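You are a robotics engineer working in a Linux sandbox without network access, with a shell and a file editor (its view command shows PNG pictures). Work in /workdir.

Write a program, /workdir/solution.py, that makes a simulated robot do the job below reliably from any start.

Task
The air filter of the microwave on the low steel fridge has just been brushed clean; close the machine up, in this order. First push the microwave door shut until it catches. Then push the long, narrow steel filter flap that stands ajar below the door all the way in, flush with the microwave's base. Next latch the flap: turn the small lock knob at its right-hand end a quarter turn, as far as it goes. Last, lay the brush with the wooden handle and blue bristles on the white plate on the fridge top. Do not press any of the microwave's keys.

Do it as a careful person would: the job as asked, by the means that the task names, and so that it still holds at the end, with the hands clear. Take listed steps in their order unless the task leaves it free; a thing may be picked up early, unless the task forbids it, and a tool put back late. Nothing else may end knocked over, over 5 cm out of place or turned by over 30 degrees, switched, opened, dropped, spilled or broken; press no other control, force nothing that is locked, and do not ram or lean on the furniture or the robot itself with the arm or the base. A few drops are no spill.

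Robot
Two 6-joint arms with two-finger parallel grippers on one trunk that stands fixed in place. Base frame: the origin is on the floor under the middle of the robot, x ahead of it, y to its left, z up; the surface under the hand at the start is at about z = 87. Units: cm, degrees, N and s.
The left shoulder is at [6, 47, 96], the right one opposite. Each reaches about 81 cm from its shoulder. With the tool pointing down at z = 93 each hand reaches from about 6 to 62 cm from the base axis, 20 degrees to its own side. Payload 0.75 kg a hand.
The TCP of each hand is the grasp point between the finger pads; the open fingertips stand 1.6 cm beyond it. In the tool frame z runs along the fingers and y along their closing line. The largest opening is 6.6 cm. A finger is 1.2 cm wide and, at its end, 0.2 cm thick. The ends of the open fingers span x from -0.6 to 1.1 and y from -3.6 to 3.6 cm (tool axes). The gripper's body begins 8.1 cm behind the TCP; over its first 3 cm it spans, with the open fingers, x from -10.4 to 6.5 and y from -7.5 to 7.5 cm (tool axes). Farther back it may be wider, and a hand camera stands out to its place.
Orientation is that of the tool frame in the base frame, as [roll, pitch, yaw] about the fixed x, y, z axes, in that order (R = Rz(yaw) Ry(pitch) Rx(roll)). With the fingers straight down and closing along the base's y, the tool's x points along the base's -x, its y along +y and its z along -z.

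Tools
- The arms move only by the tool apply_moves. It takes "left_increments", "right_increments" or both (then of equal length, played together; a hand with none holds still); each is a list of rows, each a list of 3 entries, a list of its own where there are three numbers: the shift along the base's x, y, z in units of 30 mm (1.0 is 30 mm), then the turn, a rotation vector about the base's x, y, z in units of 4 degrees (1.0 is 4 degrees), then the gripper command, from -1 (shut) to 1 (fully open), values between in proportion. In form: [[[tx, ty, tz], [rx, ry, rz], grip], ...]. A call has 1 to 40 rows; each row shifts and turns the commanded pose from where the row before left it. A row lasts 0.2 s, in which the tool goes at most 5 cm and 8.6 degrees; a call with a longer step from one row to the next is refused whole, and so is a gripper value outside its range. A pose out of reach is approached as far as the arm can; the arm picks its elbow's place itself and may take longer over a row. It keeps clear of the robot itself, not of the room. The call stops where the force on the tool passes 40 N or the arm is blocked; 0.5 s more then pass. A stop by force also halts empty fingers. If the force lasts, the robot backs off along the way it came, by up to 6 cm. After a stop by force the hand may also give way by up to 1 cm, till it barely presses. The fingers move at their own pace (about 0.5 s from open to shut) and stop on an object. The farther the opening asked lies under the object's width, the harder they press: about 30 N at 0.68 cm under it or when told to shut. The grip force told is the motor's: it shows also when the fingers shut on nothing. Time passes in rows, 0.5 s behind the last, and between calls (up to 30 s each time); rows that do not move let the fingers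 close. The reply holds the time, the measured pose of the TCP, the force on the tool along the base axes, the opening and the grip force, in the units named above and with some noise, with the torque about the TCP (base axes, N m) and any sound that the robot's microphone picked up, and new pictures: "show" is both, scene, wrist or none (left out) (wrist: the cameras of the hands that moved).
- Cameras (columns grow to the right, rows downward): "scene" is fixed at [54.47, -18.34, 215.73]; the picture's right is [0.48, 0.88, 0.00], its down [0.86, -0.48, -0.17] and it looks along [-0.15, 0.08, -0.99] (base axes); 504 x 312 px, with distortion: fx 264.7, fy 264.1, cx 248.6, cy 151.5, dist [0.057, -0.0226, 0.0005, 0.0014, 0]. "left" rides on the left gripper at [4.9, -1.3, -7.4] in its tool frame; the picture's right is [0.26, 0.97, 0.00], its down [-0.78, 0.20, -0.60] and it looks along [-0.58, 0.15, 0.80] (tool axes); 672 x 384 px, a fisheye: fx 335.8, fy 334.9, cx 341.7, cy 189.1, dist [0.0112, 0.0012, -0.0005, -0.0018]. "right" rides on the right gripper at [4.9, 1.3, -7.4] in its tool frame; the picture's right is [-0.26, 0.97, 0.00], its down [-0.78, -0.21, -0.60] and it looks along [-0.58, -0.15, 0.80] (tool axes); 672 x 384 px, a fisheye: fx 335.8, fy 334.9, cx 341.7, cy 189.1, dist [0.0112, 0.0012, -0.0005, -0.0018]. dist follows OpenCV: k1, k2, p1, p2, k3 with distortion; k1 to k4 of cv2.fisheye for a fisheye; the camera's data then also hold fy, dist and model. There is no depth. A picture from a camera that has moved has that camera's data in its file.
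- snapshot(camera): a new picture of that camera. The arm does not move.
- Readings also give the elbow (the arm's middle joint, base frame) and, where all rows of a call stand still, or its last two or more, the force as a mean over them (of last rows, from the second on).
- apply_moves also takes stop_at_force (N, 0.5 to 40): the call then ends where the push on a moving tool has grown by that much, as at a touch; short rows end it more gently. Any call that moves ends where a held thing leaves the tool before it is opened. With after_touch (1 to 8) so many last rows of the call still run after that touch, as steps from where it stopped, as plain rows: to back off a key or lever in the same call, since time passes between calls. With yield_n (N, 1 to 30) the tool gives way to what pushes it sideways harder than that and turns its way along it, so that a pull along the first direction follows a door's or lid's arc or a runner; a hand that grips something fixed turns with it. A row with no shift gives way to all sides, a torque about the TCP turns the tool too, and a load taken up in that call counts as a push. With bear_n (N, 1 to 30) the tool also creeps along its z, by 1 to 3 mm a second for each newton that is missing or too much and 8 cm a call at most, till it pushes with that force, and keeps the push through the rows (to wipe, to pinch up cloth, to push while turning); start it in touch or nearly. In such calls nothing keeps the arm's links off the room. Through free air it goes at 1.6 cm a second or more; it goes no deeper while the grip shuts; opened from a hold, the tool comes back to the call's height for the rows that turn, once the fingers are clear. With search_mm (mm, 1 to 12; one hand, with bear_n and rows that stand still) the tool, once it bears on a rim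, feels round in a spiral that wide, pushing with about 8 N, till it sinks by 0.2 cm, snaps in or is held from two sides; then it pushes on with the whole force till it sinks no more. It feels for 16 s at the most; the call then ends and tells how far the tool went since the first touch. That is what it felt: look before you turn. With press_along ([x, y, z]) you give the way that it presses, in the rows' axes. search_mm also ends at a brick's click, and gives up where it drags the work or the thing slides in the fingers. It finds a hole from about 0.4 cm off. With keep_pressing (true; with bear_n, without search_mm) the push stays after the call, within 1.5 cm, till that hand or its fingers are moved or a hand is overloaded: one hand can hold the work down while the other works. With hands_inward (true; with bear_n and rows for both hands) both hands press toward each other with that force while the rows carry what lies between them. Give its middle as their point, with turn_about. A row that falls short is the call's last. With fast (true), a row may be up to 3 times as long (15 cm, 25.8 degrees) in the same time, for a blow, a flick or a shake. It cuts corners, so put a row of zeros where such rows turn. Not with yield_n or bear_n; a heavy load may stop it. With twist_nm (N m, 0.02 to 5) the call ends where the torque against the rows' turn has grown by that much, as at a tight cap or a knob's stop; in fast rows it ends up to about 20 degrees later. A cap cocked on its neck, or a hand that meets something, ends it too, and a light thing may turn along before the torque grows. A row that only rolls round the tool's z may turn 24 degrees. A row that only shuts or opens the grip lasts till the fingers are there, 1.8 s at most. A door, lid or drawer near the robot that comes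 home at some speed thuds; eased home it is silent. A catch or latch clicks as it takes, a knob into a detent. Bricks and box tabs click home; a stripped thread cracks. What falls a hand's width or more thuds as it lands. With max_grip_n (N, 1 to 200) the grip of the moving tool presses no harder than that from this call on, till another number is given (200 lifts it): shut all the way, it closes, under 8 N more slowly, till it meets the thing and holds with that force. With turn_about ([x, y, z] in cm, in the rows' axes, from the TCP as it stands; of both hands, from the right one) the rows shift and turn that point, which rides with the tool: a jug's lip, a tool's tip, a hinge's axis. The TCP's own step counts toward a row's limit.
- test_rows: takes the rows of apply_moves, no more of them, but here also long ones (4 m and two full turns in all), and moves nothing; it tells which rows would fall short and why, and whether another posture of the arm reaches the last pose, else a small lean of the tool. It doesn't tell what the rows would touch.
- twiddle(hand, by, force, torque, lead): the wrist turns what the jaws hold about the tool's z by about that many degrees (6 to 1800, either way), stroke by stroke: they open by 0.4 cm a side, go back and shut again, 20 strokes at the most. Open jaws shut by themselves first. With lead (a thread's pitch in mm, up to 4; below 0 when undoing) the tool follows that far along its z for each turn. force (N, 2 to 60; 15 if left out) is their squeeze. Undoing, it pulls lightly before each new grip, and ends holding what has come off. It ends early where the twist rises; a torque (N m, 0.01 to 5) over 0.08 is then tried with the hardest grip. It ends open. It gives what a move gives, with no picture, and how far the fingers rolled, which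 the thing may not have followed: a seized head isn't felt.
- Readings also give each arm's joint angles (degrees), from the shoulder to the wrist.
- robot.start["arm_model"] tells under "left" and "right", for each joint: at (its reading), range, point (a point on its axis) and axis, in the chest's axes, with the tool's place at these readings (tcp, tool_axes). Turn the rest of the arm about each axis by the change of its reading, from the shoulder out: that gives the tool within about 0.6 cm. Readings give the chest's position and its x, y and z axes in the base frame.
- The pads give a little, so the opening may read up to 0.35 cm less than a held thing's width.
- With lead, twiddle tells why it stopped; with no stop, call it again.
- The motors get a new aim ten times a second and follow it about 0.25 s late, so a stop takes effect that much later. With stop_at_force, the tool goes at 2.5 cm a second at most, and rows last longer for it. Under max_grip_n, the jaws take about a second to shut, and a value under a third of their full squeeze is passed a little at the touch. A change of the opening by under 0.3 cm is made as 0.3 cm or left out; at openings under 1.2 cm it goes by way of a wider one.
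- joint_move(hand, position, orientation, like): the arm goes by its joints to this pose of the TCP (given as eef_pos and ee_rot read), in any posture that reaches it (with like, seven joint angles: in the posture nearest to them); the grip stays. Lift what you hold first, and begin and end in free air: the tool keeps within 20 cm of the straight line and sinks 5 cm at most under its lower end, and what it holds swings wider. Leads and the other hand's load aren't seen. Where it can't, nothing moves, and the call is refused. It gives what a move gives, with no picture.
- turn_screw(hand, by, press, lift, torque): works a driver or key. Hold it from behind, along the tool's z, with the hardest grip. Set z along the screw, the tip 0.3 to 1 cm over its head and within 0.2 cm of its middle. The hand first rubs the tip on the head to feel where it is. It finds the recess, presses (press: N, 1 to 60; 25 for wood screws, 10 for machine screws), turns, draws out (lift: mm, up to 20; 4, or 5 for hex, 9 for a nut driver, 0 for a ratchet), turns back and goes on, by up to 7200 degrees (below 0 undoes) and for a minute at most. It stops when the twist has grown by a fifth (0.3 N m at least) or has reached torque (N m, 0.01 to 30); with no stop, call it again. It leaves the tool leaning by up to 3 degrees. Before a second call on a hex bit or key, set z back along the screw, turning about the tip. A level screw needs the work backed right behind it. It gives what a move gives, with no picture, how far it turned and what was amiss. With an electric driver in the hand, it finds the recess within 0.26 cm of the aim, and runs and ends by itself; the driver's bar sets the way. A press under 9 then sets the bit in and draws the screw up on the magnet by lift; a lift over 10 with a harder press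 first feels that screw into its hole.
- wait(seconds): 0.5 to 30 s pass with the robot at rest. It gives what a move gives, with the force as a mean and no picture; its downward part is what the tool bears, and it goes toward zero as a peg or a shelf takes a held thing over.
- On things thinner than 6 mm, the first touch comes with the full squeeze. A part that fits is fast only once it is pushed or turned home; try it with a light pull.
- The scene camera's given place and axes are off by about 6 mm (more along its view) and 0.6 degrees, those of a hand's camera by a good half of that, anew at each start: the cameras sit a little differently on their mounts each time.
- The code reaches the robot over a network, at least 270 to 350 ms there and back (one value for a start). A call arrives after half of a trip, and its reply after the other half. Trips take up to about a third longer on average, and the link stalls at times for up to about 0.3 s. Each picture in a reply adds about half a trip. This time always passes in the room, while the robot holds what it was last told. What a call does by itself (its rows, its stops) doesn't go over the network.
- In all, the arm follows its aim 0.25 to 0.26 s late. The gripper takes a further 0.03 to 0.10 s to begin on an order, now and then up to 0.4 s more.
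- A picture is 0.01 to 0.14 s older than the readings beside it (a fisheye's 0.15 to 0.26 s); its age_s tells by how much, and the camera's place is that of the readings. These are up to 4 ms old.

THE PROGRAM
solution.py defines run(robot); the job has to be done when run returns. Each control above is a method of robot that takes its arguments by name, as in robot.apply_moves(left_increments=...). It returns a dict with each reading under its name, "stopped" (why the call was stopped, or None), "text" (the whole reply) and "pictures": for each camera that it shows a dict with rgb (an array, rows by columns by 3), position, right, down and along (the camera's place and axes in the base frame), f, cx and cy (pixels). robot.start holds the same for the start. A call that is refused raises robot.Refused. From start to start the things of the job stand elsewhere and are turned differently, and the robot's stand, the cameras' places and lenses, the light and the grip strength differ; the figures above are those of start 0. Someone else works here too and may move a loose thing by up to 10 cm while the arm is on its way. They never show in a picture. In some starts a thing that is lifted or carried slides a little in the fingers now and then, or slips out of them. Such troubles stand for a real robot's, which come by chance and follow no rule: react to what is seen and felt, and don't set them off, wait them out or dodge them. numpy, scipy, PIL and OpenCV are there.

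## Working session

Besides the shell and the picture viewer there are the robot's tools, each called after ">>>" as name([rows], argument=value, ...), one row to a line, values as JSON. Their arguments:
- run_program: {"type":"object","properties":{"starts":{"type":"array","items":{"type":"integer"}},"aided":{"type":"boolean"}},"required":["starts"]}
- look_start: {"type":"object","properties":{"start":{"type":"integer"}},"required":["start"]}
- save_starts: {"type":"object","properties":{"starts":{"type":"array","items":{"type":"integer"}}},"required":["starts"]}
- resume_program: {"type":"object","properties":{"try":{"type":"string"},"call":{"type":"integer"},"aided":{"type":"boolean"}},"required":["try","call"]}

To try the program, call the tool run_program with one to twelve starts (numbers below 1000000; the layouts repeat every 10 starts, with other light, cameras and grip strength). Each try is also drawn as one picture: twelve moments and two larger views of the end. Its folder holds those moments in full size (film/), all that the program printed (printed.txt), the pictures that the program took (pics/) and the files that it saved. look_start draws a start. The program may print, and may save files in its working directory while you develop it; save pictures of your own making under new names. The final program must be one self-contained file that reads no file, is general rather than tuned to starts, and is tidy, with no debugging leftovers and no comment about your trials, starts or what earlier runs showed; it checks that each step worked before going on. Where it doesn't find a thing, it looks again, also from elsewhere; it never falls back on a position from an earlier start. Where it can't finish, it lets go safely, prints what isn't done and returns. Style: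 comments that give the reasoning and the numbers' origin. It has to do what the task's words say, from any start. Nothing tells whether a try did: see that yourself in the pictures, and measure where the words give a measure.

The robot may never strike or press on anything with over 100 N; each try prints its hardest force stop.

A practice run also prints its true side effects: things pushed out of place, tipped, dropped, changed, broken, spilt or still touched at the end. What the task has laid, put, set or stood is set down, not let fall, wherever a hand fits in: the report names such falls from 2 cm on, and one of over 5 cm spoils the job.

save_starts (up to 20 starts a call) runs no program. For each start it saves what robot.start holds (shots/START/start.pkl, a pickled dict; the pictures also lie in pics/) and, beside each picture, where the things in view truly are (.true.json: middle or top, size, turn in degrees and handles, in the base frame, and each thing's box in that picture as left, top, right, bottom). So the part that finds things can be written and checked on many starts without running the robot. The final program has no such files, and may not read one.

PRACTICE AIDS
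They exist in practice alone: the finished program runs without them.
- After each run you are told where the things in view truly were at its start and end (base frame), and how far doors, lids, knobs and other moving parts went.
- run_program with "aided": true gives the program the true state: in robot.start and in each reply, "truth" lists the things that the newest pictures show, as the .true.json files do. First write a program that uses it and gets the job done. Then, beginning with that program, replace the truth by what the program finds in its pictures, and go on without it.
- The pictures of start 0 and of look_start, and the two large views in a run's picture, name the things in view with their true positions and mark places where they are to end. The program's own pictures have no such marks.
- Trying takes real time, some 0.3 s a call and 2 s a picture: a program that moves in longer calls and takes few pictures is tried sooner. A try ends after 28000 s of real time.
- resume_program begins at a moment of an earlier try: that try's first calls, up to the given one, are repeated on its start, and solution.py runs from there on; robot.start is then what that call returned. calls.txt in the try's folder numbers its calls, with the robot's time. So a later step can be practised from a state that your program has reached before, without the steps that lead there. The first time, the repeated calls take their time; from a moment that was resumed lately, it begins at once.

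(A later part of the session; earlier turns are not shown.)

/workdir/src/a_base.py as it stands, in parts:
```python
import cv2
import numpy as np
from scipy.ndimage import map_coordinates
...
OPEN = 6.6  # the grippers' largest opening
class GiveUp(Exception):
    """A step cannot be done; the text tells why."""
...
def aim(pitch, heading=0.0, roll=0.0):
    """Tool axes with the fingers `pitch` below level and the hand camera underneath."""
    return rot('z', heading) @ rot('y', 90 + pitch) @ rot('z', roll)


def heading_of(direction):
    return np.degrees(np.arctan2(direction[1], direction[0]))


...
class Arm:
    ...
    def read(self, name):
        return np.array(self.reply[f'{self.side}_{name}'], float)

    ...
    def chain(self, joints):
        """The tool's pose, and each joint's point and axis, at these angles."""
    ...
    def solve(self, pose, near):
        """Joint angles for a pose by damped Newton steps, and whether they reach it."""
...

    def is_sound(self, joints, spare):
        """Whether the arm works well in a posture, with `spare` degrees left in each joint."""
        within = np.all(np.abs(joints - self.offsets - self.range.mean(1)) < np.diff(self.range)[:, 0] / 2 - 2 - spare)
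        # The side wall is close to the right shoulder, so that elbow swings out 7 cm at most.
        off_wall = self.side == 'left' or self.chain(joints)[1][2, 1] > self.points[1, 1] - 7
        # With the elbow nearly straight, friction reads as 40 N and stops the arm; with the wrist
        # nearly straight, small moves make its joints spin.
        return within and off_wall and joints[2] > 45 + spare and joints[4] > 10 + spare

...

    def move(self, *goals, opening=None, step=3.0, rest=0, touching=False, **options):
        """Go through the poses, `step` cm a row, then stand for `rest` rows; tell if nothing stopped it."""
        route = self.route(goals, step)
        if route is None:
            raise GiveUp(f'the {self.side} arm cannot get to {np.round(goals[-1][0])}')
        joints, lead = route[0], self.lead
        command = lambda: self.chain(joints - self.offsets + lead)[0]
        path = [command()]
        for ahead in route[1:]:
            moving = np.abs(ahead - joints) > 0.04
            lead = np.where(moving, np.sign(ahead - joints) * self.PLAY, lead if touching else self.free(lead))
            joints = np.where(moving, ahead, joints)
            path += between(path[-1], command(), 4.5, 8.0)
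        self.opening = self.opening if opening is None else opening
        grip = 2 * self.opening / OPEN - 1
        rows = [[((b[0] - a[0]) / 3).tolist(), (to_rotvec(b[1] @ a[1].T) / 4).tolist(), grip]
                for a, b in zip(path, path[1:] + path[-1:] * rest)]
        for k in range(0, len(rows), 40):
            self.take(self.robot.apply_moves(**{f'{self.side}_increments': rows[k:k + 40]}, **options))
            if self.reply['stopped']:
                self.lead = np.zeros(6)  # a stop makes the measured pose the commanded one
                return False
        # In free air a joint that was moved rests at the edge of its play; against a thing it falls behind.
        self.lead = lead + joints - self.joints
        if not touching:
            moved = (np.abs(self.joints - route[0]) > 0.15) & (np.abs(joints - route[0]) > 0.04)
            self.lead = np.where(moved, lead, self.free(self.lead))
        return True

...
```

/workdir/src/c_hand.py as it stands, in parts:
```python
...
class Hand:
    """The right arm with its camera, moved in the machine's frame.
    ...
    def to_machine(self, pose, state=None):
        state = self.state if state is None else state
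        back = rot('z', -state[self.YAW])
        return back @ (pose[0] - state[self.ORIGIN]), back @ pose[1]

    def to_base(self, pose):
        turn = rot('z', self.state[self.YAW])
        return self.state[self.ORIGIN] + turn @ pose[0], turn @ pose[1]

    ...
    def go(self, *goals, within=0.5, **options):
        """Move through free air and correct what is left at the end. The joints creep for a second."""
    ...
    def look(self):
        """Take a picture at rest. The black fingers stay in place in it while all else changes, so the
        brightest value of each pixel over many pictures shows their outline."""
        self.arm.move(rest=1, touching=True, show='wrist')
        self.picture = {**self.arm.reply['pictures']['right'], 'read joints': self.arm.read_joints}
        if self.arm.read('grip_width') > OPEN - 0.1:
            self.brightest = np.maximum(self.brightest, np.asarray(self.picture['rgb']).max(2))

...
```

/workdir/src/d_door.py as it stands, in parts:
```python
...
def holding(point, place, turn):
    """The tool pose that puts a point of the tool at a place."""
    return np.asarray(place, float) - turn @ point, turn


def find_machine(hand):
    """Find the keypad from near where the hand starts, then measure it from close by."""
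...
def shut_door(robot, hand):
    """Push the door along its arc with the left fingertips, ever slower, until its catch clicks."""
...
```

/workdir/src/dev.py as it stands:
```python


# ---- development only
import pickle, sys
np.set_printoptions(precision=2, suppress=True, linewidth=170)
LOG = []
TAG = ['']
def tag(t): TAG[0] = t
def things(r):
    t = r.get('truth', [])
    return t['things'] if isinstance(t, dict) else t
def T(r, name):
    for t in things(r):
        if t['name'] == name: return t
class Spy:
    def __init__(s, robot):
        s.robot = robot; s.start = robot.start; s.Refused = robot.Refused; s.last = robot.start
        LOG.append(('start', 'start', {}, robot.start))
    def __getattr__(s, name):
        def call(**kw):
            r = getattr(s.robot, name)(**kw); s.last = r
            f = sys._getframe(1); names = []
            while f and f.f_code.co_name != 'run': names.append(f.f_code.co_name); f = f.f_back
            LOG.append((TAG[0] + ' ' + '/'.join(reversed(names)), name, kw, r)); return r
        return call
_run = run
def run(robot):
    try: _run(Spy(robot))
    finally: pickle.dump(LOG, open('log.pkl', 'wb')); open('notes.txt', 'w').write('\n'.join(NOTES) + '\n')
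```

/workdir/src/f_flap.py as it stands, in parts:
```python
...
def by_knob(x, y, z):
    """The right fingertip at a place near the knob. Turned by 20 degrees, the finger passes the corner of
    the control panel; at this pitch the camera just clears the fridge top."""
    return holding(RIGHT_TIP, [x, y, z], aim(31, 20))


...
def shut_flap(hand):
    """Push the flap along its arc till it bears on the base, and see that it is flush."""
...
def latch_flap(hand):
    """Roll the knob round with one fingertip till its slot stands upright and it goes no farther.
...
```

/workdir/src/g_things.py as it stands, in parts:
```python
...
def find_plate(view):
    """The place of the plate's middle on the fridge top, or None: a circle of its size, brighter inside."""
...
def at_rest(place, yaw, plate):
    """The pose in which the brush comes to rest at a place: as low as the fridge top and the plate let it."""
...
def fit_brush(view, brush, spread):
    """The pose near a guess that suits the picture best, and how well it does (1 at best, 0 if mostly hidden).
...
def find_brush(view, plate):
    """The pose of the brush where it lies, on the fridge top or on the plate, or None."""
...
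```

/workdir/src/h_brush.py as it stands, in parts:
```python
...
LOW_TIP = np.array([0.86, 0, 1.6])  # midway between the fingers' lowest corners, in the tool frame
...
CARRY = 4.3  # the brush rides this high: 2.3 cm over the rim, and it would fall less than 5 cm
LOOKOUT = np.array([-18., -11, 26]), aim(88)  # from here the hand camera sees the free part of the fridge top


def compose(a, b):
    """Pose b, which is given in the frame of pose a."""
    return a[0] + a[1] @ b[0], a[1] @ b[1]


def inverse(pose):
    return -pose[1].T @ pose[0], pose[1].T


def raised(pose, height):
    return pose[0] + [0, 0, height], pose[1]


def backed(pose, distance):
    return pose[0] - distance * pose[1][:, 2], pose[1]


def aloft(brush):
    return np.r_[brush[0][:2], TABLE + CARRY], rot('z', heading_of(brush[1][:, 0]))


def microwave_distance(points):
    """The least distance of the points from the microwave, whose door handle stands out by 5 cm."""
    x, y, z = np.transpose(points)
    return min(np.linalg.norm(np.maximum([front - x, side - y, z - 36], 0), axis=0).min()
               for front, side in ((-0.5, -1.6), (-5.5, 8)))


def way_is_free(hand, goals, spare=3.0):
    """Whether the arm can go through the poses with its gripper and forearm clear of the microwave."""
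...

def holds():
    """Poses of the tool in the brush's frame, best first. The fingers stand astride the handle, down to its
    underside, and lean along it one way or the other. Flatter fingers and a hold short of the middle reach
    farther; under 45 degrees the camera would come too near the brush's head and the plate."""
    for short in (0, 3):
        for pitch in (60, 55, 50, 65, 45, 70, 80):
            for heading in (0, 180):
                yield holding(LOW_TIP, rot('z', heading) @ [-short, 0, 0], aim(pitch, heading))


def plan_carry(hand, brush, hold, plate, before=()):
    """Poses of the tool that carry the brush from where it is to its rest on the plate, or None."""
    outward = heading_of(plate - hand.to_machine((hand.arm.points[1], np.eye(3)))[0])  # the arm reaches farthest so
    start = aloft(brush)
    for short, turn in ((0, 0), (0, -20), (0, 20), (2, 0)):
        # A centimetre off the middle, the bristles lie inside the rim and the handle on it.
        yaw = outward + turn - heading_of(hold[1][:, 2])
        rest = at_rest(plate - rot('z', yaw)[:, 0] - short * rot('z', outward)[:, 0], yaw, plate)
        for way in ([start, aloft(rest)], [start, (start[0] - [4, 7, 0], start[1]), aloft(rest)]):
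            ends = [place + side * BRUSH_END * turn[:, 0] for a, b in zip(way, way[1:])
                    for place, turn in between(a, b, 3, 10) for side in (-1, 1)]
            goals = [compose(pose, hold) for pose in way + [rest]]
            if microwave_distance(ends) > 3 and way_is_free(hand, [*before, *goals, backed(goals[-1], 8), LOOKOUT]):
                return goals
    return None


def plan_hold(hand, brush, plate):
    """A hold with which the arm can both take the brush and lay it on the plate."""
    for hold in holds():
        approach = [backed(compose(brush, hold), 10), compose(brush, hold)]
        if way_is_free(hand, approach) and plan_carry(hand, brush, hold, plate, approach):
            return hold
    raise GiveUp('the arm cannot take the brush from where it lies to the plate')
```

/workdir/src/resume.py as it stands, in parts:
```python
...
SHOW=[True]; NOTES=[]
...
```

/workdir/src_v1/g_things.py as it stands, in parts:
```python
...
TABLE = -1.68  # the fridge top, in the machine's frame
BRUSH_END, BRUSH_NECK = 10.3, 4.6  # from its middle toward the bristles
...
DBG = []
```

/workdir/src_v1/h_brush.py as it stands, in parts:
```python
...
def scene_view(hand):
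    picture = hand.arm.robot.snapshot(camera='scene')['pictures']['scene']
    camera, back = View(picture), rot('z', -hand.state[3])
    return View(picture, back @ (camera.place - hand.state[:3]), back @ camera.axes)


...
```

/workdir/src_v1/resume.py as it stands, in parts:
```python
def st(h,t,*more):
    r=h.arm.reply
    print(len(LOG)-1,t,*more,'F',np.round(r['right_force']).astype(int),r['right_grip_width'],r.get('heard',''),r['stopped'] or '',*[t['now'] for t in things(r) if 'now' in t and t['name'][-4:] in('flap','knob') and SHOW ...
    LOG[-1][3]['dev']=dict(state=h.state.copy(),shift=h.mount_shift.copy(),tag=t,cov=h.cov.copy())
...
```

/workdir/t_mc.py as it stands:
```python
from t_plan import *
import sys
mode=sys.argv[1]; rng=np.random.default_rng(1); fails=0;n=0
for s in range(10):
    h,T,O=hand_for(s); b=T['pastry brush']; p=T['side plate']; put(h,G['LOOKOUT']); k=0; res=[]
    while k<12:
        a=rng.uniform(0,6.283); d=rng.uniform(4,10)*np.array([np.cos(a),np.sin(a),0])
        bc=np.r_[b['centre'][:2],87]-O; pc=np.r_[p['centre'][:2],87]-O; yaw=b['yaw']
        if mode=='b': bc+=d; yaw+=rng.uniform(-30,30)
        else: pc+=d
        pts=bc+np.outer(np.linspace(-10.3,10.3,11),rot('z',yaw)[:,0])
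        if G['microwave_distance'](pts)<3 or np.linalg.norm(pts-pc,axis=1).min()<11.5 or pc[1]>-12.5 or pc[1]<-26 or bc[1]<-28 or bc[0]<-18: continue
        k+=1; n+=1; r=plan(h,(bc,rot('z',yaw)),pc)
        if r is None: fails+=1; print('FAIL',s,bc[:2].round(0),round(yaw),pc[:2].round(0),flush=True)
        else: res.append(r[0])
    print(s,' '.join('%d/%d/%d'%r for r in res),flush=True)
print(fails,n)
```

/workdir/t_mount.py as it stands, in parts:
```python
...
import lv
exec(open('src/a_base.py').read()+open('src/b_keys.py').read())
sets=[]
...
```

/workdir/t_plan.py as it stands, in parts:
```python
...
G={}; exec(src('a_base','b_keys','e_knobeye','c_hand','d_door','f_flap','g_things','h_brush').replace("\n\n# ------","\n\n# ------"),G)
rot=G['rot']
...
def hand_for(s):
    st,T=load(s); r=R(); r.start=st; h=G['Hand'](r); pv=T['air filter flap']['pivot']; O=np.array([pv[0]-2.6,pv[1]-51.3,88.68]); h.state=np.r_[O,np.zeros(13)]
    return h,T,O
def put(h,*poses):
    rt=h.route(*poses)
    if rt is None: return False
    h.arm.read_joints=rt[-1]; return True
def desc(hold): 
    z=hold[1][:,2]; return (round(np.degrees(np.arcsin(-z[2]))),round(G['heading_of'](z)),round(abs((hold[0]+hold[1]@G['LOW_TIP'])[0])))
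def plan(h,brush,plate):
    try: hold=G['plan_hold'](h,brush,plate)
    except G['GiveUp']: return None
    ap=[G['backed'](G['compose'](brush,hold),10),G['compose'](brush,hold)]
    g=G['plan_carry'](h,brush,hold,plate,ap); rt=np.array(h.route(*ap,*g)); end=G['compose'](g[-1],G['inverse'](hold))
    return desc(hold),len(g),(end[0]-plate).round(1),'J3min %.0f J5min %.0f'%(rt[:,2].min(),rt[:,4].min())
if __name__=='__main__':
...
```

```bash
cd /workdir/src; python3 - <<'E'
s=open('a_base.py').read()
a=s.index("    def is_sound"); b=s.index("    def move(self")
s=s[:a]+'''    def slack(self, joints):
        """By how many degrees a posture lies within those in which the arm works well."""
        in_range = np.minimum(joints - self.offsets - self.range[:, 0], self.range[:, 1] - joints + self.offsets) - 2
        # The side wall is close to the right shoulder, so that elbow swings out 7 cm at most.
        at_wall = self.side == 'right' and self.chain(joints)[1][2, 1] < self.points[1, 1] - 7
        # With the elbow nearly straight, friction reads as 40 N and stops the arm; with the wrist
        # nearly straight, small moves make its joints spin.
        return min(in_range.min(), joints[2] - 45, joints[4] - 10) - 90 * at_wall

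    def route(self, goals, step=3.0, spare=0.0):
        """Joint angles along straight lines through the poses, or None where the arm should not go.
        It keeps `spare` degrees of slack, or about as much as it has now if that is less."""
        last, route, least = self.pose, [self.joints], min(spare, self.slack(self.joints) - 1)
        for goal in goals:
            for pose in between(last, goal, step, 7.0):
                joints, reached = self.solve(pose, route[-1])
                if not reached or self.slack(joints) < least:
                    return None
                route.append(joints)
            last = goal
        return route

'''+s[b:]
open('a_base.py','w').write(s)
s=open('h_brush.py').read()
a=s.index("def holds()")
s=s[:a]+'''def holds():
    """Poses of the tool in the brush's frame, best first. The fingers stand astride the handle, down to its
    underside, and lean along it one way or the other. Flatter fingers and a hold off the middle reach
    farther; under 45 degrees the camera would come too near the brush's head and the plate."""
    for along in (0, 3, -3, -6):
        for pitch in (60, 55, 50, 65, 45, 70, 80):
            for heading in (0, 180):
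                yield holding(LOW_TIP, [along, 0, 0], aim(pitch, heading))


def plan_carry(hand, brush, hold, plate, target, before=(), spare=3.0):
    """Poses of the tool that carry the brush from where it is to its rest at the target, or None."""
    outward = heading_of(target - hand.to_machine((hand.arm.points[1], np.eye(3)))[0])  # the arm reaches farthest so
    start = aloft(brush)
    for short, turn in ((0, 0), (0, -20), (0, 20), (2, 0)):
        # A centimetre off the plate's middle, the bristles lie inside the rim and the handle on it.
        yaw = outward + turn - heading_of(hold[1][:, 2])
        rest = at_rest(target - rot('z', yaw)[:, 0] - short * rot('z', outward)[:, 0], yaw, plate)
        # Straight there, or first away from the microwave's corner.
        for way in ([start, aloft(rest)], [start, (start[0] - [4, 7, 0], start[1]), aloft(rest)]):
            ends = [place + side * BRUSH_END * axes[:, 0] for a, b in zip(way, way[1:])
                    for place, axes in between(a, b, 3, 10) for side in (-1, 1)]
            goals = [compose(pose, hold) for pose in way + [rest]]
            if microwave_distance(ends) > 3 and way_is_free(hand, [*before, *goals, backed(goals[-1], 8), LOOKOUTS[0]], spare):
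                return goals
    return None


def plan_hold(hand, brush, plate):
    """A hold with which the arm can take the brush and lay it on the plate, or else at the handy place."""
    for target in (plate, HANDY):
        for hold in holds():
            approach = [backed(compose(brush, hold), 10), compose(brush, hold)]
            if way_is_free(hand, approach) and plan_carry(hand, brush, hold, plate, target, approach):
                return hold
    raise GiveUp('the arm cannot take the brush where it lies')


# ---------------------------------------------------------------- laying the brush on the plate

class BrushJob:
    """Takes the brush to the plate. Either may be moved meanwhile and the brush may slip, so each
    step begins with a look, and after any surprise the job begins again with a survey."""

    ASTRIDE = 5.0  # the opening round the handle: 1.6 cm free on each side, and little to touch the plate with

    def __init__(self, hand):
        self.hand = hand
        self.brush = self.plate = self.hold = None
        self.scene_error = np.zeros(3)

    def run(self):
        for _ in range(7):
            self.survey()
            # Within 4.5 cm of the middle, the plate alone bears the brush.
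            if np.linalg.norm((self.brush[0] - self.plate)[:2]) < 4.5:
                return
            self.hold = plan_hold(self.hand, self.brush, self.plate)
            try:
                self.take()
                self.carry()
            except GiveUp as trouble:
                print(f'Once more: {trouble}.')
            self.let_go()
        raise GiveUp('the brush does not come to lie on the plate')

    def views(self):
        for lookout in LOOKOUTS:
            if way_is_free(self.hand, [lookout], 0):
                self.hand.go(lookout, within=2)
                self.hand.look()
                yield self.hand.view()
        yield self.hand.scene_view()

    def survey(self):
        """Find the plate and the brush: with the hand camera from one place after another, else from above."""
        self.brush = self.plate = None
        for view in self.views():
            self.plate = find_plate(view) if self.plate is None else self.plate
            self.brush = None if self.plate is None else find_brush(view, self.plate)
            st(self.hand, 'survey', self.brush and self.brush[0], self.plate, [d for d in DBG if d[0] != 'fit'], tr(self.hand, 'pastry brush'), tr(self.hand, 'side plate')); DBG.clear()
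            if self.brush:
                break
        else:
            raise GiveUp('the brush and the plate are not both in sight')
        # The scene camera misplaces things by up to 2 cm, but by the same each time.
        plate = find_plate(self.hand.scene_view())
        if plate is not None and np.linalg.norm(plate - self.plate) < 3:
            self.scene_error = plate - self.plate

    def take(self):
        """Come down on the handle, looking at each stop, and grip it."""
        hand = self.hand
        for distance, within in ((10, 1.5), (4, 0.7), (1.5, 0.25)):
            hand.go(backed(compose(self.brush, self.hold), distance), within=within, opening=self.ASTRIDE)
            hand.look()
            brush = find_brush(hand.view(), self.plate)
            st(hand, 'near', brush and (brush[0].round(2), round(heading_of(brush[1][:, 0]))), DBG[-1], tr(hand, 'pastry brush')); DBG.clear()
            if not brush or np.linalg.norm(brush[0] - self.brush[0]) > 1 + 0.25 * distance:
                raise GiveUp('the brush is not where it was')
            self.brush = brush
        self.touch_down(compose(self.brush, self.hold), 0.6)
        hand.move(opening=0, rest=4, touching=True)
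        self.brush = compose(hand.pose, inverse(self.hold))
        st(hand, 'shut', hand.arm.read('finger_force'))
        if not 1.0 < hand.arm.read('grip_width') < 2.8:  # the handle is 1.7 to 2.4 cm wide, the head 3.6
            raise GiveUp('the fingers missed the handle')
        self.move(compose(aloft(self.brush), self.hold), step=1.0)

    def carry(self):
        """Bring the brush over its place, following the plate and the brush's own slides in the fingers."""
        hand = self.hand
        for _ in range(6):
            hand.look()
            expected = compose(hand.pose, inverse(self.hold))
            brush, quality = fit_brush(hand.view(), expected, [1, 0.3, 0.3, 0, 8, 2])
            st(hand, 'held', expected[0], brush[0], DBG[-1:], tr(hand, 'pastry brush')); DBG.clear()
            if quality < 0.7 or hand.arm.read('grip_width') < 1:
                raise GiveUp('the brush has slipped')
            self.hold = compose(inverse(brush), hand.pose)
            plate = find_plate(hand.scene_view())
            st(hand, 'plate', None if plate is None else plate - self.scene_error, DBG[-1:], tr(hand, 'side plate')); DBG.clear()
            if plate is not None and np.linalg.norm(plate - self.scene_error - self.plate) > 1:
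                self.plate = plate - self.scene_error
            goals = plan_carry(hand, brush, self.hold, self.plate, self.plate, spare=1) \\
                or plan_carry(hand, brush, self.hold, self.plate, HANDY, spare=1)
            if not goals:
                raise GiveUp('the arm cannot go on with this hold')
            if np.linalg.norm(goals[-2][0] - hand.pose[0]) < 1:
                return
            self.move(*goals[:-1], step=2.0)

    def move(self, *goals, **options):
        if not self.hand.move(*goals, rest=3, **options):
            raise GiveUp(f"the arm was stopped ({self.hand.arm.reply['stopped']})")

    def touch_down(self, pose, reach):
        """Sink from `reach` over a pose to as far under it, till the tool falls behind; then ease off.
        In free air it follows to 0.15 cm; twice that is a push of about 5 N."""
        hand = self.hand
        for height in np.arange(reach, -reach - 0.1, -0.3):
            free = hand.move(raised(pose, height), step=0.5, rest=3, touching=True)
            st(hand, 'h %.1f' % height, hand.pose[0] - raised(pose, height)[0])
            if not free or hand.pose[0][2] - pose[0][2] - height > 0.3:
                break
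        hand.move(raised(hand.pose, 0.05), rest=1, touching=True)

    def let_go(self):
        """Set the brush down where it is, if it is held, and draw the fingers away."""
        hand = self.hand
        if hand.arm.opening == 0 and hand.arm.read('grip_width') > 0.5:
            brush = compose(hand.pose, inverse(self.hold))
            self.touch_down(compose(at_rest(brush[0], heading_of(brush[1][:, 0]), self.plate), self.hold), 0.9)
            hand.look(); st(hand, 'down', tr(hand, 'pastry brush'))
        hand.move(opening=self.ASTRIDE, rest=3, touching=True)
        hand.go(backed(hand.pose, 8), within=2, step=2.0)
        hand.move(opening=OPEN, rest=1)
'''
s=s.replace('''LOOKOUT = np.array([-18., -11, 26]), aim(88)  # from here the hand camera sees the free part of the fridge top
''','''HANDY = np.array([-4, -17, TABLE])  # a place right of the microwave's corner where any hold is in reach
# From these poses the hand camera sees the free part of the fridge top, its front part and its far part.
LOOKOUTS = [(np.array(place, float), aim(pitch, heading)) for place, pitch, heading in (
    ((-18, -11, 26), 88, 0), ((-22, -10, 24), 100, 20), ((-6, -20, 22), 75, 0))]
''')
open('h_brush.py','w').write(s)
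E
cd ..; python3 - <<'E'
s=open('t_plan.py').read()
s=s.replace("G['LOOKOUT']","G['LOOKOUTS'][0]").replace("g=G['plan_carry'](h,brush,hold,plate,ap);","g=G['plan_carry'](h,brush,hold,plate,plate,ap)\n    if g is None: return (-1,-1,-1),\n    pass;").replace("round(abs((hold[0]+hold[1]@G['LOW_TIP'])[0]))","round((hold[0]+hold[1]@G['LOW_TIP'])[0])")
s+="    print('   ',[G['way_is_free'](h,[l],0) for l in G['LOOKOUTS']], plan(h,(G['HANDY'],rot('z',15)),plate+[6,0,0]), plan(h,(G['HANDY'],rot('z',195)),plate+[6,0,0]))\n"
open('t_plan.py','w').write(s)
E
sed -i "s/G\['LOOKOUT'\]/G['LOOKOUTS'][0]/" t_mc.py; python3 t_plan.py; (OMP_NUM_THREADS=1 python3 t_mc.py b > /tmp/b.txt &  OMP_NUM_THREADS=1 python3 t_mc.py p > /tmp/p.txt; wait); grep -E "FAIL|-1/|120" /tmp/b.txt /tmp/p.txt
```

```text
0 True [  0.7 -13.8] 60.0 [ 23.2 -22.7] ((60, 0, 0), 3, array([-1. , -0.2,  1.9]), 'J3min 67 J5min 34') 0.1
    [True, True, True] ((55, 0, 0), 3, array([-1. , -0.2,  1.9]), 'J3min 48 J5min 17') ((55, 180, 0), 3, array([-1. , -0.2,  1.9]), 'J3min 48 J5min 17')
1 True [ -7.  -14.1] -55.0 [ 16.3 -17.4] ((60, 0, 0), 3, array([-1. , -0.3,  1.9]), 'J3min 69 J5min 44') 0.1
    [True, True, True] ((55, 0, 0), 3, array([-1. , -0.3,  1.9]), 'J3min 52 J5min 17') ((55, 180, 0), 3, array([-1. , -0.3,  1.9]), 'J3min 52 J5min 17')
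2 True [-1.2 -9.9] -162.0 [ 24.5 -19.5] ((50, 180, 0), 3, array([-1. , -0.2,  1.9]), 'J3min 53 J5min 17') 0.5
    [True, True, True] ((55, 0, -6), 3, array([-2.9, -0.7,  1.5]), 'J3min 50 J5min 16') ((-1, -1, -1),)
3 True [ -3.5 -15. ] -150.0 [ 21.6 -15.1] ((60, 180, 0), 3, array([0.9, 0.3, 1.9]), 'J3min 56 J5min 19') 0.1
    [True, True, True] ((55, 0, 0), 3, array([-2.9, -0.9,  1.5]), 'J3min 53 J5min 17') ((50, 180, 0), 3, array([-1. , -0.3,  1.9]), 'J3min 56 J5min 15')
4 True [ -5.2 -14.9] 93.0 [ 17.8 -15.9] ((60, 0, 0), 3, array([-0.9, -0.3,  1.9]), 'J3min 61 J5min 45') 0.1
    [True, True, True] ((60, 0, -3), 3, array([-2.9, -0.9,  1.5]), 'J3min 54 J5min 22') ((55, 180, 3), 3, array([-1. , -0.3,  1.9]), 'J3min 57 J5min 16')
5 True [ -0.3 -22.2] 117.0 [ 22.5 -23.1] ((45, 180, 0), 3, array([-1. , -0.2,  1.9]), 'J3min 51 J5min 33') 1.0
    [True, True, True] ((-1, -1, -1),) ((-1, -1, -1),)
6 True [ -8.8 -18.1] 44.0 [ 16.5 -22.8] ((60, 0, 0), 3, array([-1. , -0.1,  1.9]), 'J3min 76 J5min 27') 0.1
    [True, True, True] ((60, 0, 0), 3, array([-1. , -0.1,  1.9]), 'J3min 52 J5min 21') ((60, 180, 0), 3, array([-1. , -0.1,  1.9]), 'J3min 52 J5min 21')
7 True [  0.4 -19.8] 74.0 [ 19.5 -16.7] ((60, 0, 0), 3, array([-0.9, -0.3,  1.9]), 'J3min 74 J5min 41') 0.1
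    [True, True, True] ((60, 0, 0), 3, array([-1. , -0.3,  1.9]), 'J3min 50 J5min 22') ((60, 180, 0), 3, array([-1. , -0.3,  1.9]), 'J3min 50 J5min 22')
8 True [ -9.6 -15. ] -74.0 [ 15.3 -19.9] ((60, 0, 0), 3, array([-1. , -0.3,  1.9]), 'J3min 73 J5min 41') 0.1
    [True, True, True] ((60, 0, 0), 3, array([-1. , -0.2,  1.9]), 'J3min 51 J5min 23') ((60, 180, 0), 3, array([-1. , -0.2,  1.9]), 'J3min 51 J5min 23')
9 True [-10.4  -6.9] -66.0 [ 17.3 -23. ] ((60, 0, 0), 4, array([-1. , -0.2,  1.9]), 'J3min 75 J5min 37') 0.2
    [True, True, True] ((60, 0, 0), 3, array([-1. , -0.2,  1.9]), 'J3min 67 J5min 22') ((60, 180, 0), 3, array([1. , 0.2, 1.9]), 'J3min 59 J5min 22')
/tmp/b.txt:1 60/0/0 60/0/0 -1/-1/-1 60/0/0 60/180/0 60/0/0 60/180/0 60/180/0 60/0/0 60/0/0 60/0/0 60/180/0
/tmp/b.txt:FAIL 2 [ 3. -7.] -175 [ 25. -20.]
/tmp/b.txt:FAIL 5 [  8. -24.] 107 [ 23. -23.]
/tmp/b.txt:FAIL 5 [  4. -18.] 107 [ 23. -23.]
/tmp/b.txt:FAIL 5 [  7. -26.] 94 [ 23. -23.]
/tmp/b.txt:5 -1/-1/-1 45/0/0 45/0/0 45/0/0 45/0/0 45/0/0 45/0/0 -1/-1/-1 45/0/0
/tmp/b.txt:FAIL 9 [-6.  0.] -72 [ 17. -23.]
/tmp/b.txt:9 60/0/0 -1/-1/-1 60/0/0 60/0/0 60/0/0 60/0/0 -1/-1/-1 60/180/0 60/180/0 60/180/0 60/0/0
/tmp/b.txt:5 120
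/tmp/p.txt:3 60/180/0 60/180/0 60/180/0 60/180/0 60/180/3 60/180/0 60/180/0 60/180/0 60/180/0 -1/-1/-1 60/180/0 60/180/0
/tmp/p.txt:5 -1/-1/-1 -1/-1/-1 -1/-1/-1 55/180/0 -1/-1/-1 55/180/0 -1/-1/-1 60/180/0 -1/-1/-1 60/180/0 60/180/0 -1/-1/-1
/tmp/p.txt:0 120
```

```bash
cd /workdir; cat > t_why.py <<'E'
from t_plan import *
for s,xy,yaw in ((5,(8,-24),107),(5,(4,-18),107),(5,(7,-26),94),(2,(3,-7),-175),(9,(-6,0),-72)):
    h,T,O=hand_for(s); put(h,G['LOOKOUTS'][0]); brush=(np.r_[xy,-1.68],rot('z',yaw)); q0=h.arm.joints; print(s,xy,yaw)
    for hd in (0,180):
      for skew in (0,-30,30):
        out=''
        for pitch in (45,60,80):
            g=G['compose'](brush,G['holding'](G['LOW_TIP'],[0,0,0],G['aim'](pitch,hd+skew))); q=q0; md=99; sl=99
            for p in G['between'](h.pose,G['backed'](g,10),3,7)+G['between'](G['backed'](g,10),g,3,7):
                q,ok=h.arm.solve(h.to_base(p),q); md=min(md,G['microwave_distance'](p[0]+G['GRIPPER']@p[1].T)); sl=min(sl,h.arm.slack(q))
            out+=f' | {pitch} ok{int(ok)} J3 {q[2]:.0f} J5 {q[4]:.0f} slack {sl:.0f} mw {md:.1f}'
        print('  ',hd,skew,out)
E
python3 t_why.py
```

```text
5 (8, -24) 107
   0 0  | 45 ok1 J3 10 J5 108 slack -45 mw 9.9 | 60 ok1 J3 -8 J5 114 slack -53 mw 9.1 | 80 ok1 J3 -17 J5 117 slack -62 mw 7.2
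   0 -30  | 45 ok1 J3 69 J5 67 slack 22 mw 10.3 | 60 ok1 J3 62 J5 69 slack 12 mw 9.8 | 80 ok1 J3 49 J5 80 slack -14 mw 8.2
   0 30  | 45 ok0 J3 2 J5 128 slack -43 mw 9.0 | 60 ok0 J3 -0 J5 122 slack -45 mw 8.1 | 80 ok1 J3 -2 J5 115 slack -47 mw 6.5
   180 0  | 45 ok1 J3 -21 J5 113 slack -66 mw 3.5 | 60 ok1 J3 -22 J5 115 slack -67 mw 5.7 | 80 ok1 J3 -20 J5 117 slack -65 mw 8.1
   180 -30  | 45 ok0 J3 25 J5 112 slack -34 mw 2.6 | 60 ok0 J3 25 J5 105 slack -34 mw 4.8 | 80 ok1 J3 -8 J5 116 slack -53 mw 8.0
   180 30  | 45 ok1 J3 77 J5 58 slack 22 mw 5.9 | 60 ok1 J3 69 J5 62 slack 21 mw 7.4 | 80 ok1 J3 51 J5 77 slack -8 mw 8.6
5 (4, -18) 107
   0 0  | 45 ok1 J3 52 J5 89 slack -17 mw 9.4 | 60 ok1 J3 54 J5 84 slack -12 mw 8.1 | 80 ok1 J3 55 J5 81 slack -10 mw 5.2
   0 -30  | 45 ok1 J3 83 J5 59 slack 24 mw 10.1 | 60 ok1 J3 75 J5 61 slack 23 mw 9.0 | 80 ok1 J3 61 J5 73 slack 5 mw 6.1
   0 30  | 45 ok0 J3 19 J5 118 slack -26 mw 8.2 | 60 ok0 J3 23 J5 110 slack -24 mw 6.9 | 80 ok1 J3 47 J5 90 slack -31 mw 5.2
   180 0  | 45 ok1 J3 -23 J5 119 slack -68 mw 0.0 | 60 ok1 J3 50 J5 88 slack -29 mw 1.2 | 80 ok1 J3 53 J5 82 slack -13 mw 5.9
   180 -30  | 45 ok0 J3 7 J5 125 slack -38 mw 0.0 | 60 ok0 J3 18 J5 114 slack -27 mw 1.1 | 80 ok1 J3 46 J5 91 slack -34 mw 5.4
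   180 30  | 45 ok1 J3 79 J5 63 slack 23 mw 1.5 | 60 ok1 J3 73 J5 64 slack 21 mw 3.6 | 80 ok1 J3 60 J5 74 slack 3 mw 6.3
5 (7, -26) 94
   0 0  | 45 ok1 J3 54 J5 86 slack -10 mw 10.3 | 60 ok1 J3 54 J5 82 slack -9 mw 9.8 | 80 ok1 J3 51 J5 82 slack -15 mw 8.3
   0 -30  | 45 ok1 J3 83 J5 55 slack 24 mw 10.6 | 60 ok1 J3 75 J5 59 slack 23 mw 10.2 | 80 ok1 J3 58 J5 74 slack 2 mw 9.2
   0 30  | 45 ok0 J3 20 J5 115 slack -25 mw 9.8 | 60 ok0 J3 20 J5 110 slack -33 mw 9.1 | 80 ok1 J3 -20 J5 122 slack -65 mw 7.5
   180 0  | 45 ok1 J3 31 J5 102 slack -29 mw 4.3 | 60 ok1 J3 40 J5 94 slack -31 mw 6.4 | 80 ok1 J3 48 J5 86 slack -32 mw 8.9
   180 -30  | 45 ok0 J3 14 J5 123 slack -31 mw 4.0 | 60 ok0 J3 22 J5 113 slack -23 mw 6.0 | 80 ok1 J3 38 J5 95 slack -34 mw 8.8
   180 30  | 45 ok1 J3 72 J5 68 slack 22 mw 6.0 | 60 ok1 J3 67 J5 68 slack 16 mw 7.8 | 80 ok1 J3 56 J5 77 slack -4 mw 9.3
2 (3, -7) -175
   0 0  | 45 ok0 J3 22 J5 130 slack -32 mw 0.0 | 60 ok0 J3 8 J5 126 slack -37 mw 0.0 | 80 ok1 J3 -21 J5 127 slack -66 mw 0.0
   0 -30  | 45 ok0 J3 -2 J5 128 slack -47 mw 1.1 | 60 ok0 J3 -1 J5 123 slack -46 mw 0.2 | 80 ok1 J3 49 J5 89 slack -24 mw 0.0
   0 30  | 45 ok0 J3 8 J5 140 slack -37 mw 0.0 | 60 ok0 J3 21 J5 123 slack -24 mw 0.0 | 80 ok1 J3 41 J5 97 slack -38 mw 0.0
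   180 0  | 45 ok1 J3 102 J5 29 slack 19 mw 0.2 | 60 ok1 J3 90 J5 40 slack 25 mw 0.1 | 80 ok1 J3 68 J5 66 slack 16 mw 0.0
   180 -30  | 45 ok1 J3 85 J5 58 slack 25 mw 0.0 | 60 ok1 J3 78 J5 60 slack 24 mw 0.0 | 80 ok1 J3 64 J5 72 slack 8 mw 0.0
   180 30  | 45 ok1 J3 108 J5 7 slack -3 mw 2.1 | 60 ok1 J3 94 J5 31 slack 21 mw 0.9 | 80 ok1 J3 69 J5 64 slack 18 mw 0.0
9 (-6, 0) -72
   0 0  | 45 ok1 J3 -26 J5 138 slack -71 mw 0.0 | 60 ok1 J3 61 J5 95 slack -23 mw 0.0 | 80 ok1 J3 76 J5 77 slack 14 mw 0.0
   0 -30  | 45 ok0 J3 14 J5 135 slack -31 mw 0.0 | 60 ok1 J3 45 J5 110 slack -27 mw 0.0 | 80 ok1 J3 72 J5 82 slack 7 mw 0.0
   0 30  | 45 ok1 J3 77 J5 84 slack 17 mw 0.0 | 60 ok1 J3 79 J5 76 slack 20 mw 0.0 | 80 ok1 J3 80 J5 70 slack 23 mw 0.4
   180 0  | 45 ok1 J3 100 J5 57 slack 25 mw 0.0 | 60 ok1 J3 95 J5 55 slack 24 mw 0.0 | 80 ok1 J3 85 J5 63 slack 22 mw 0.0
   180 -30  | 45 ok1 J3 116 J5 29 slack 19 mw 1.9 | 60 ok1 J3 106 J5 35 slack 25 mw 1.4 | 80 ok1 J3 89 J5 58 slack 23 mw 0.0
   180 30  | 45 ok1 J3 78 J5 83 slack 18 mw 0.0 | 60 ok1 J3 80 J5 76 slack 21 mw 0.0 | 80 ok1 J3 81 J5 70 slack 22 mw 0.0
```

```bash
cd /workdir/src; python3 - <<'E'
s=open('h_brush.py').read()
a=s.index("def holds()"); b=s.index("def plan_carry")
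s=s[:a]+'''def holds():
    """Poses of the tool in the brush's frame before and after the fingers shut, best first.

    The fingers stand astride the handle, down to its underside, and lean along it one way or the other.
    Flatter fingers and a hold off the middle reach farther; under 45 degrees the camera would come too near
    the brush's head and the plate. Where the arm cannot line up with it, they turn the brush as they shut.
    """
    for skews in ((0,), (30, -30)):
        for along, pitch, heading, skew in product((0, 3, -3, -6), (60, 55, 50, 65, 45, 70, 80), (0, 180), skews):
            yield [holding(LOW_TIP, [along, 0, 0], aim(pitch, heading + turn)) for turn in (skew, 0)]


'''+s[b:]
s=s.replace('''        for hold in holds():
            approach = [backed(compose(brush, hold), 10), compose(brush, hold)]
            if way_is_free(hand, approach) and plan_carry(hand, brush, hold, plate, target, approach):
                return hold
''','''        for astride, hold in holds():
            tool = compose(brush, astride)
            approach = [backed(tool, 9), tool]
            if way_is_free(hand, approach) and plan_carry(hand, compose(tool, inverse(hold)), hold, plate, target, approach):
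                return astride, hold
''')
s=s.replace("            self.hold = plan_hold(self.hand, self.brush, self.plate)\n            try:\n                self.take()","            astride, self.hold = plan_hold(self.hand, self.brush, self.plate)\n            st(self.hand, 'hold', desc(astride))\n            try:\n                self.take(astride)")
s=s.replace("def take(self):","def take(self, astride):").replace("((10, 1.5), (4, 0.7)","((9, 1.5), (4, 0.7)").replace("hand.go(backed(compose(self.brush, self.hold), distance)","hand.go(backed(compose(self.brush, astride), distance)").replace("self.touch_down(compose(self.brush, self.hold), 0.6)","self.touch_down(compose(self.brush, astride), 0.6)")
s=s.replace("[1, 0.3, 0.3, 0, 8, 2]","[1, 0.3, 0.3, 0, 8, 4]")
open('h_brush.py','w').write(s)
s=open('a_base.py').read()
s=s.replace("import cv2\n","from itertools import product\n\nimport cv2\n",1)
open('a_base.py','w').write(s)
open('resume.py','a').write('''def desc(hold):
    z=hold[1][:,2]; return (round(np.degrees(np.arcsin(-z[2]))),round(heading_of(z)),round((hold[0]+hold[1]@LOW_TIP)[0]))
''')
s=open('../t_plan.py').read()
s=s.replace("try: hold=G['plan_hold']","try: ast,hold=G['plan_hold']").replace("ap=[G['backed'](G['compose'](brush,hold),10),G['compose'](brush,hold)]","tool=G['compose'](brush,ast); ap=[G['backed'](tool,9),tool]; brush=G['compose'](tool,G['inverse'](hold))").replace("return desc(hold)","return desc(ast)")
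open('../t_plan.py','w').write(s)
E
cat > x7.py <<'E'


def run(robot):
    h=Hand(robot); find_machine(h); st(h,'found',h.state)
    shut_door(robot,h)
    shut_flap(h)
    latch_flap(h); SHOW[0]=False; st(h,'latched',h.state,h.knows_mount)
    h.go(by_knob(-6,-4,8))
    BrushJob(h).run()
E
cat > build.sh <<'E'
#!/bin/bash
cd /workdir/src; cat a_base.py b_keys.py e_knobeye.py c_hand.py d_door.py f_flap.py g_things.py h_brush.py resume.py $1 dev.py > ../solution.py
E
chmod +x build.sh; ./build.sh x7.py; cd ..; (OMP_NUM_THREADS=1 python3 t_mc.py b > /tmp/b.txt & 
python3 - <<'E'
from t_plan import *
# left arm's door route in every layout
for s in range(10):
    h,T,O=hand_for(s); left=G['Arm'](h.arm.robot,'left'); aim=G['aim']
    push=lambda a: h.to_base(G['holding']([0.3,0,1.6],G['on_door'](a),aim(32,-7)))
    place,turn=left.pose; standby=push(30)[0]+[-3,3,9],aim(65); db=np.r_[min(place[0]-4,standby[0][0]),place[1:]],turn
    rt=left.route([db,standby,push(30),*[push(a) for a in (25,18,12,8,0,-8)],push(22),(standby[0]+[0,8,0],aim(75))])
    print(s, rt and (min(left.slack(q) for q in rt).round(), np.min(rt,0).round(), np.max(rt,0).round()))
E
wait); grep -E "FAIL|-1/|120|/(30|150|-30|-150)/" /tmp/b.txt
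```

```text
0 (np.float64(13.0), array([ -0., -30.,  86., -62.,  47.,  -0.]), array([ 80.,  12., 117.,   0., 111.,  97.]))
1 (np.float64(13.0), array([  0., -27.,  82., -63.,  44.,   0.]), array([ 71.,  18., 115.,  -0., 111.,  92.]))
2 (np.float64(14.0), array([ -0., -27.,  82., -63.,  44.,  -0.]), array([ 71.,  18., 115.,  -0., 110.,  92.]))
3 (np.float64(13.0), array([ -0., -30.,  86., -63.,  47.,   0.]), array([ 80.,  12., 118.,  -0., 111.,  97.]))
4 (np.float64(-20.0), array([ 47., -14.,  25., -63.,  45.,  45.]), array([ 71.,  30., 115.,   0., 125.,  92.]))
5 (np.float64(13.0), array([  0., -26.,  72., -63.,  43.,   0.]), array([ 63.,  24., 111.,  -0., 111.,  88.]))
6 (np.float64(13.0), array([ -0., -27.,  70., -62.,  50.,  -0.]), array([ 74.,  26., 105.,   0., 111.,  92.]))
7 (np.float64(13.0), array([  0., -30.,  86., -62.,  47.,   0.]), array([ 80.,  12., 118.,  -0., 111.,  97.]))
8 (np.float64(14.0), array([ -0., -27.,  82., -63.,  44.,  -0.]), array([ 71.,  18., 115.,  -0., 110.,  92.]))
9 (np.float64(12.0), array([  0., -30.,  86., -62.,  47.,   0.]), array([ 80.,  12., 118.,   0., 112.,  97.]))
1 60/0/0 60/0/0 60/30/0 60/0/0 60/180/0 60/0/0 60/180/0 60/180/0 60/0/0 60/0/0 60/0/0 60/180/0
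FAIL 2 [ 3. -7.] -175 [ 25. -20.]
5 45/-30/0 45/0/0 45/0/0 45/-30/0 45/-30/0 45/0/0 45/-30/0 45/0/0 45/0/0 45/0/0 45/-30/0 45/0/0
FAIL 9 [-6.  0.] -72 [ 17. -23.]
9 60/0/0 60/30/0 60/0/0 60/0/0 60/0/0 60/0/0 50/30/3 60/180/0 60/180/0 60/180/0 60/0/0
2 120
```

>>> run_program(starts=[0,2], aided=true)

```text
start 0: the program ran to its end; ended at 148 s after 90 calls; force stops 0; side effects: none; picture: runs/013_start0/film.png
truly, at the start (base frame, cm): microwave door middle [37.5, 20.7, 107.2], turned to 20.0 degrees (shut 0.0, open 105.0); air filter flap middle [39.8, 15.0, 88.6], turned to 15.0 degrees (shut 0.0, open 60.0); filter lock knob middle [32.8, -9.1, 88.7], turned to 90.0 degrees (shut 0.0, open 90.0); pastry brush middle [44.7, -24.8, 87.6], turned 60.0 degrees; side plate middle [67.2, -33.7, 88.0], turned 167.0 degrees; number one key middle [44.0, -7.5, 113.1], slid to -0.0 (shut 0.0, open 0.2); number three key middle [44.0, -7.5, 109.6], slid to -0.0 (shut 0.0, open 0.2); defrost key middle [44.0, -5.2, 113.8], slid to -0.0 (shut 0.0, open 0.2); half power key middle [44.0, -5.2, 111.8], slid to -0.0 (shut 0.0, open 0.2); medium power key middle [44.0, -5.2, 109.7], slid to -0.0 (shut 0.0, open 0.2); ten more seconds key middle [44.0, -8.6, 96.2], slid to -0.0 (shut 0.0, open 0.2); double portion key middle [44.0, -5.2, 96.2], slid to -0.0 (shut 0.0, open 0.2)
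truly, at the end (base frame, cm): microwave door middle [44.9, 19.4, 107.2], turned to 0.0 degrees (shut 0.0, open 105.0); pastry brush middle [66.4, -33.8, 89.5], turned 13.0 degrees; side plate middle [67.3, -33.7, 88.0], turned 167.0 degrees; defrost key middle [44.0, -5.2, 113.8], slid to -0.0 (shut 0.0, open 0.2); half power key middle [44.0, -5.2, 111.8], slid to -0.0 (shut 0.0, open 0.2); medium power key middle [44.0, -5.2, 109.7], slid to -0.0 (shut 0.0, open 0.2); ten more seconds key middle [44.0, -8.6, 96.2], slid to -0.0 (shut 0.0, open 0.2); double portion key middle [44.0, -5.2, 96.2], slid to -0.0 (shut 0.0, open 0.2); wing dish middle [59.3, 18.4, 95.7], turned -90.0 degrees
truly, parts that move: microwave door turns from 0 (shut) to 105 (open) degrees: 20 at the start, 0 to 20 on the way, 0 at the end; air filter flap turns from 0 (shut) to 60 (open) degrees: 15 at the start, -0 to 15 on the way, 0 at the end; filter lock knob turns from 0 (shut) to 90 (open) degrees: 90 at the start, -0 to 90 on the way, -0 at the end; number one key slides from 0 (shut) to 2 (open) mm: -0 at the start, -0 to -0 on the way, -0 at the end; number three key slides from 0 (shut) to 2 (open) mm: -0 at the start, -0 to -0 on the way, -0 at the end; defrost key slides from 0 (shut) to 2 (open) mm: -0 at the start, -0 to -0 on the way, -0 at the end; half power key slides from 0 (shut) to 2 (open) mm: -0 at the start, -0 to -0 on the way, -0 at the end; medium power key slides from 0 (shut) to 2 (open) mm: -0 at the start, -0 to -0 on the way, -0 at the end

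start 2: the program ran to its end; ended at 189 s after 107 calls; force stops 1, the hardest at 40 N; side effects: none; picture: runs/013_start2/film.png
truly, at the start (base frame, cm): microwave door middle [42.5, 20.7, 107.2], turned to 20.0 degrees (shut 0.0, open 105.0); air filter flap middle [44.8, 15.0, 88.6], turned to 15.0 degrees (shut 0.0, open 60.0); filter lock knob middle [37.8, -9.1, 88.7], turned to 90.0 degrees (shut 0.0, open 90.0); pastry brush middle [47.7, -20.8, 87.6], turned -162.0 degrees; side plate middle [73.4, -30.4, 88.0], turned -26.0 degrees; number two key middle [49.0, -9.7, 113.1], slid to -0.0 (shut 0.0, open 0.2); number four key middle [49.0, -9.7, 109.6], slid to -0.0 (shut 0.0, open 0.2); number six key middle [49.0, -9.7, 106.1], slid to -0.0 (shut 0.0, open 0.2); number eight key middle [49.0, -9.7, 102.5], slid to -0.0 (shut 0.0, open 0.2); number zero key middle [49.0, -9.7, 99.0], slid to -0.0 (shut 0.0, open 0.2); stop key middle [49.0, -5.2, 102.1], slid to -0.0 (shut 0.0, open 0.2); number nine key middle [49.0, -7.4, 99.0], slid to -0.0 (shut 0.0, open 0.2); ten more seconds key middle [49.0, -8.6, 96.2], slid to -0.0 (shut 0.0, open 0.2)
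truly, at the end (base frame, cm): microwave door middle [49.9, 19.4, 107.2], turned to 0.0 degrees (shut 0.0, open 105.0); pastry brush middle [72.1, -30.5, 89.3], turned -167.0 degrees; side plate middle [73.5, -30.4, 88.0], turned -26.0 degrees; defrost key middle [49.0, -5.2, 113.8], slid to -0.0 (shut 0.0, open 0.2); half power key middle [49.0, -5.2, 111.8], slid to -0.0 (shut 0.0, open 0.2); medium power key middle [49.0, -5.2, 109.7], slid to -0.0 (shut 0.0, open 0.2); stop key middle [49.0, -5.2, 102.1], slid to -0.0 (shut 0.0, open 0.2); number nine key middle [49.0, -7.4, 99.0], slid to -0.0 (shut 0.0, open 0.2); ten more seconds key middle [49.0, -8.6, 96.2], slid to -0.0 (shut 0.0, open 0.2); chicken wing flat middle [60.9, 16.8, 96.3], turned -66.0 degrees; wing dish middle [64.2, 18.4, 95.7], turned -90.0 degrees
truly, parts that move: microwave door turns from 0 (shut) to 105 (open) degrees: 20 at the start, 0 to 20 on the way, 0 at the end; air filter flap turns from 0 (shut) to 60 (open) degrees: 15 at the start, -0 to 15 on the way, 0 at the end; filter lock knob turns from 0 (shut) to 90 (open) degrees: 90 at the start, -0 to 90 on the way, -0 at the end; number two key slides from 0 (shut) to 2 (open) mm: -0 at the start, -0 to -0 on the way, -0 at the end; number four key slides from 0 (shut) to 2 (open) mm: -0 at the start, -0 to -0 on the way, -0 at the end; number six key slides from 0 (shut) to 2 (open) mm: -0 at the start, -0 to -0 on the way, -0 at the end; number eight key slides from 0 (shut) to 2 (open) mm: -0 at the start, -0 to -0 on the way, -0 at the end; number zero key slides from 0 (shut) to 2 (open) mm: -0 at the start, -0 to -0 on the way, -0 at the end
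```

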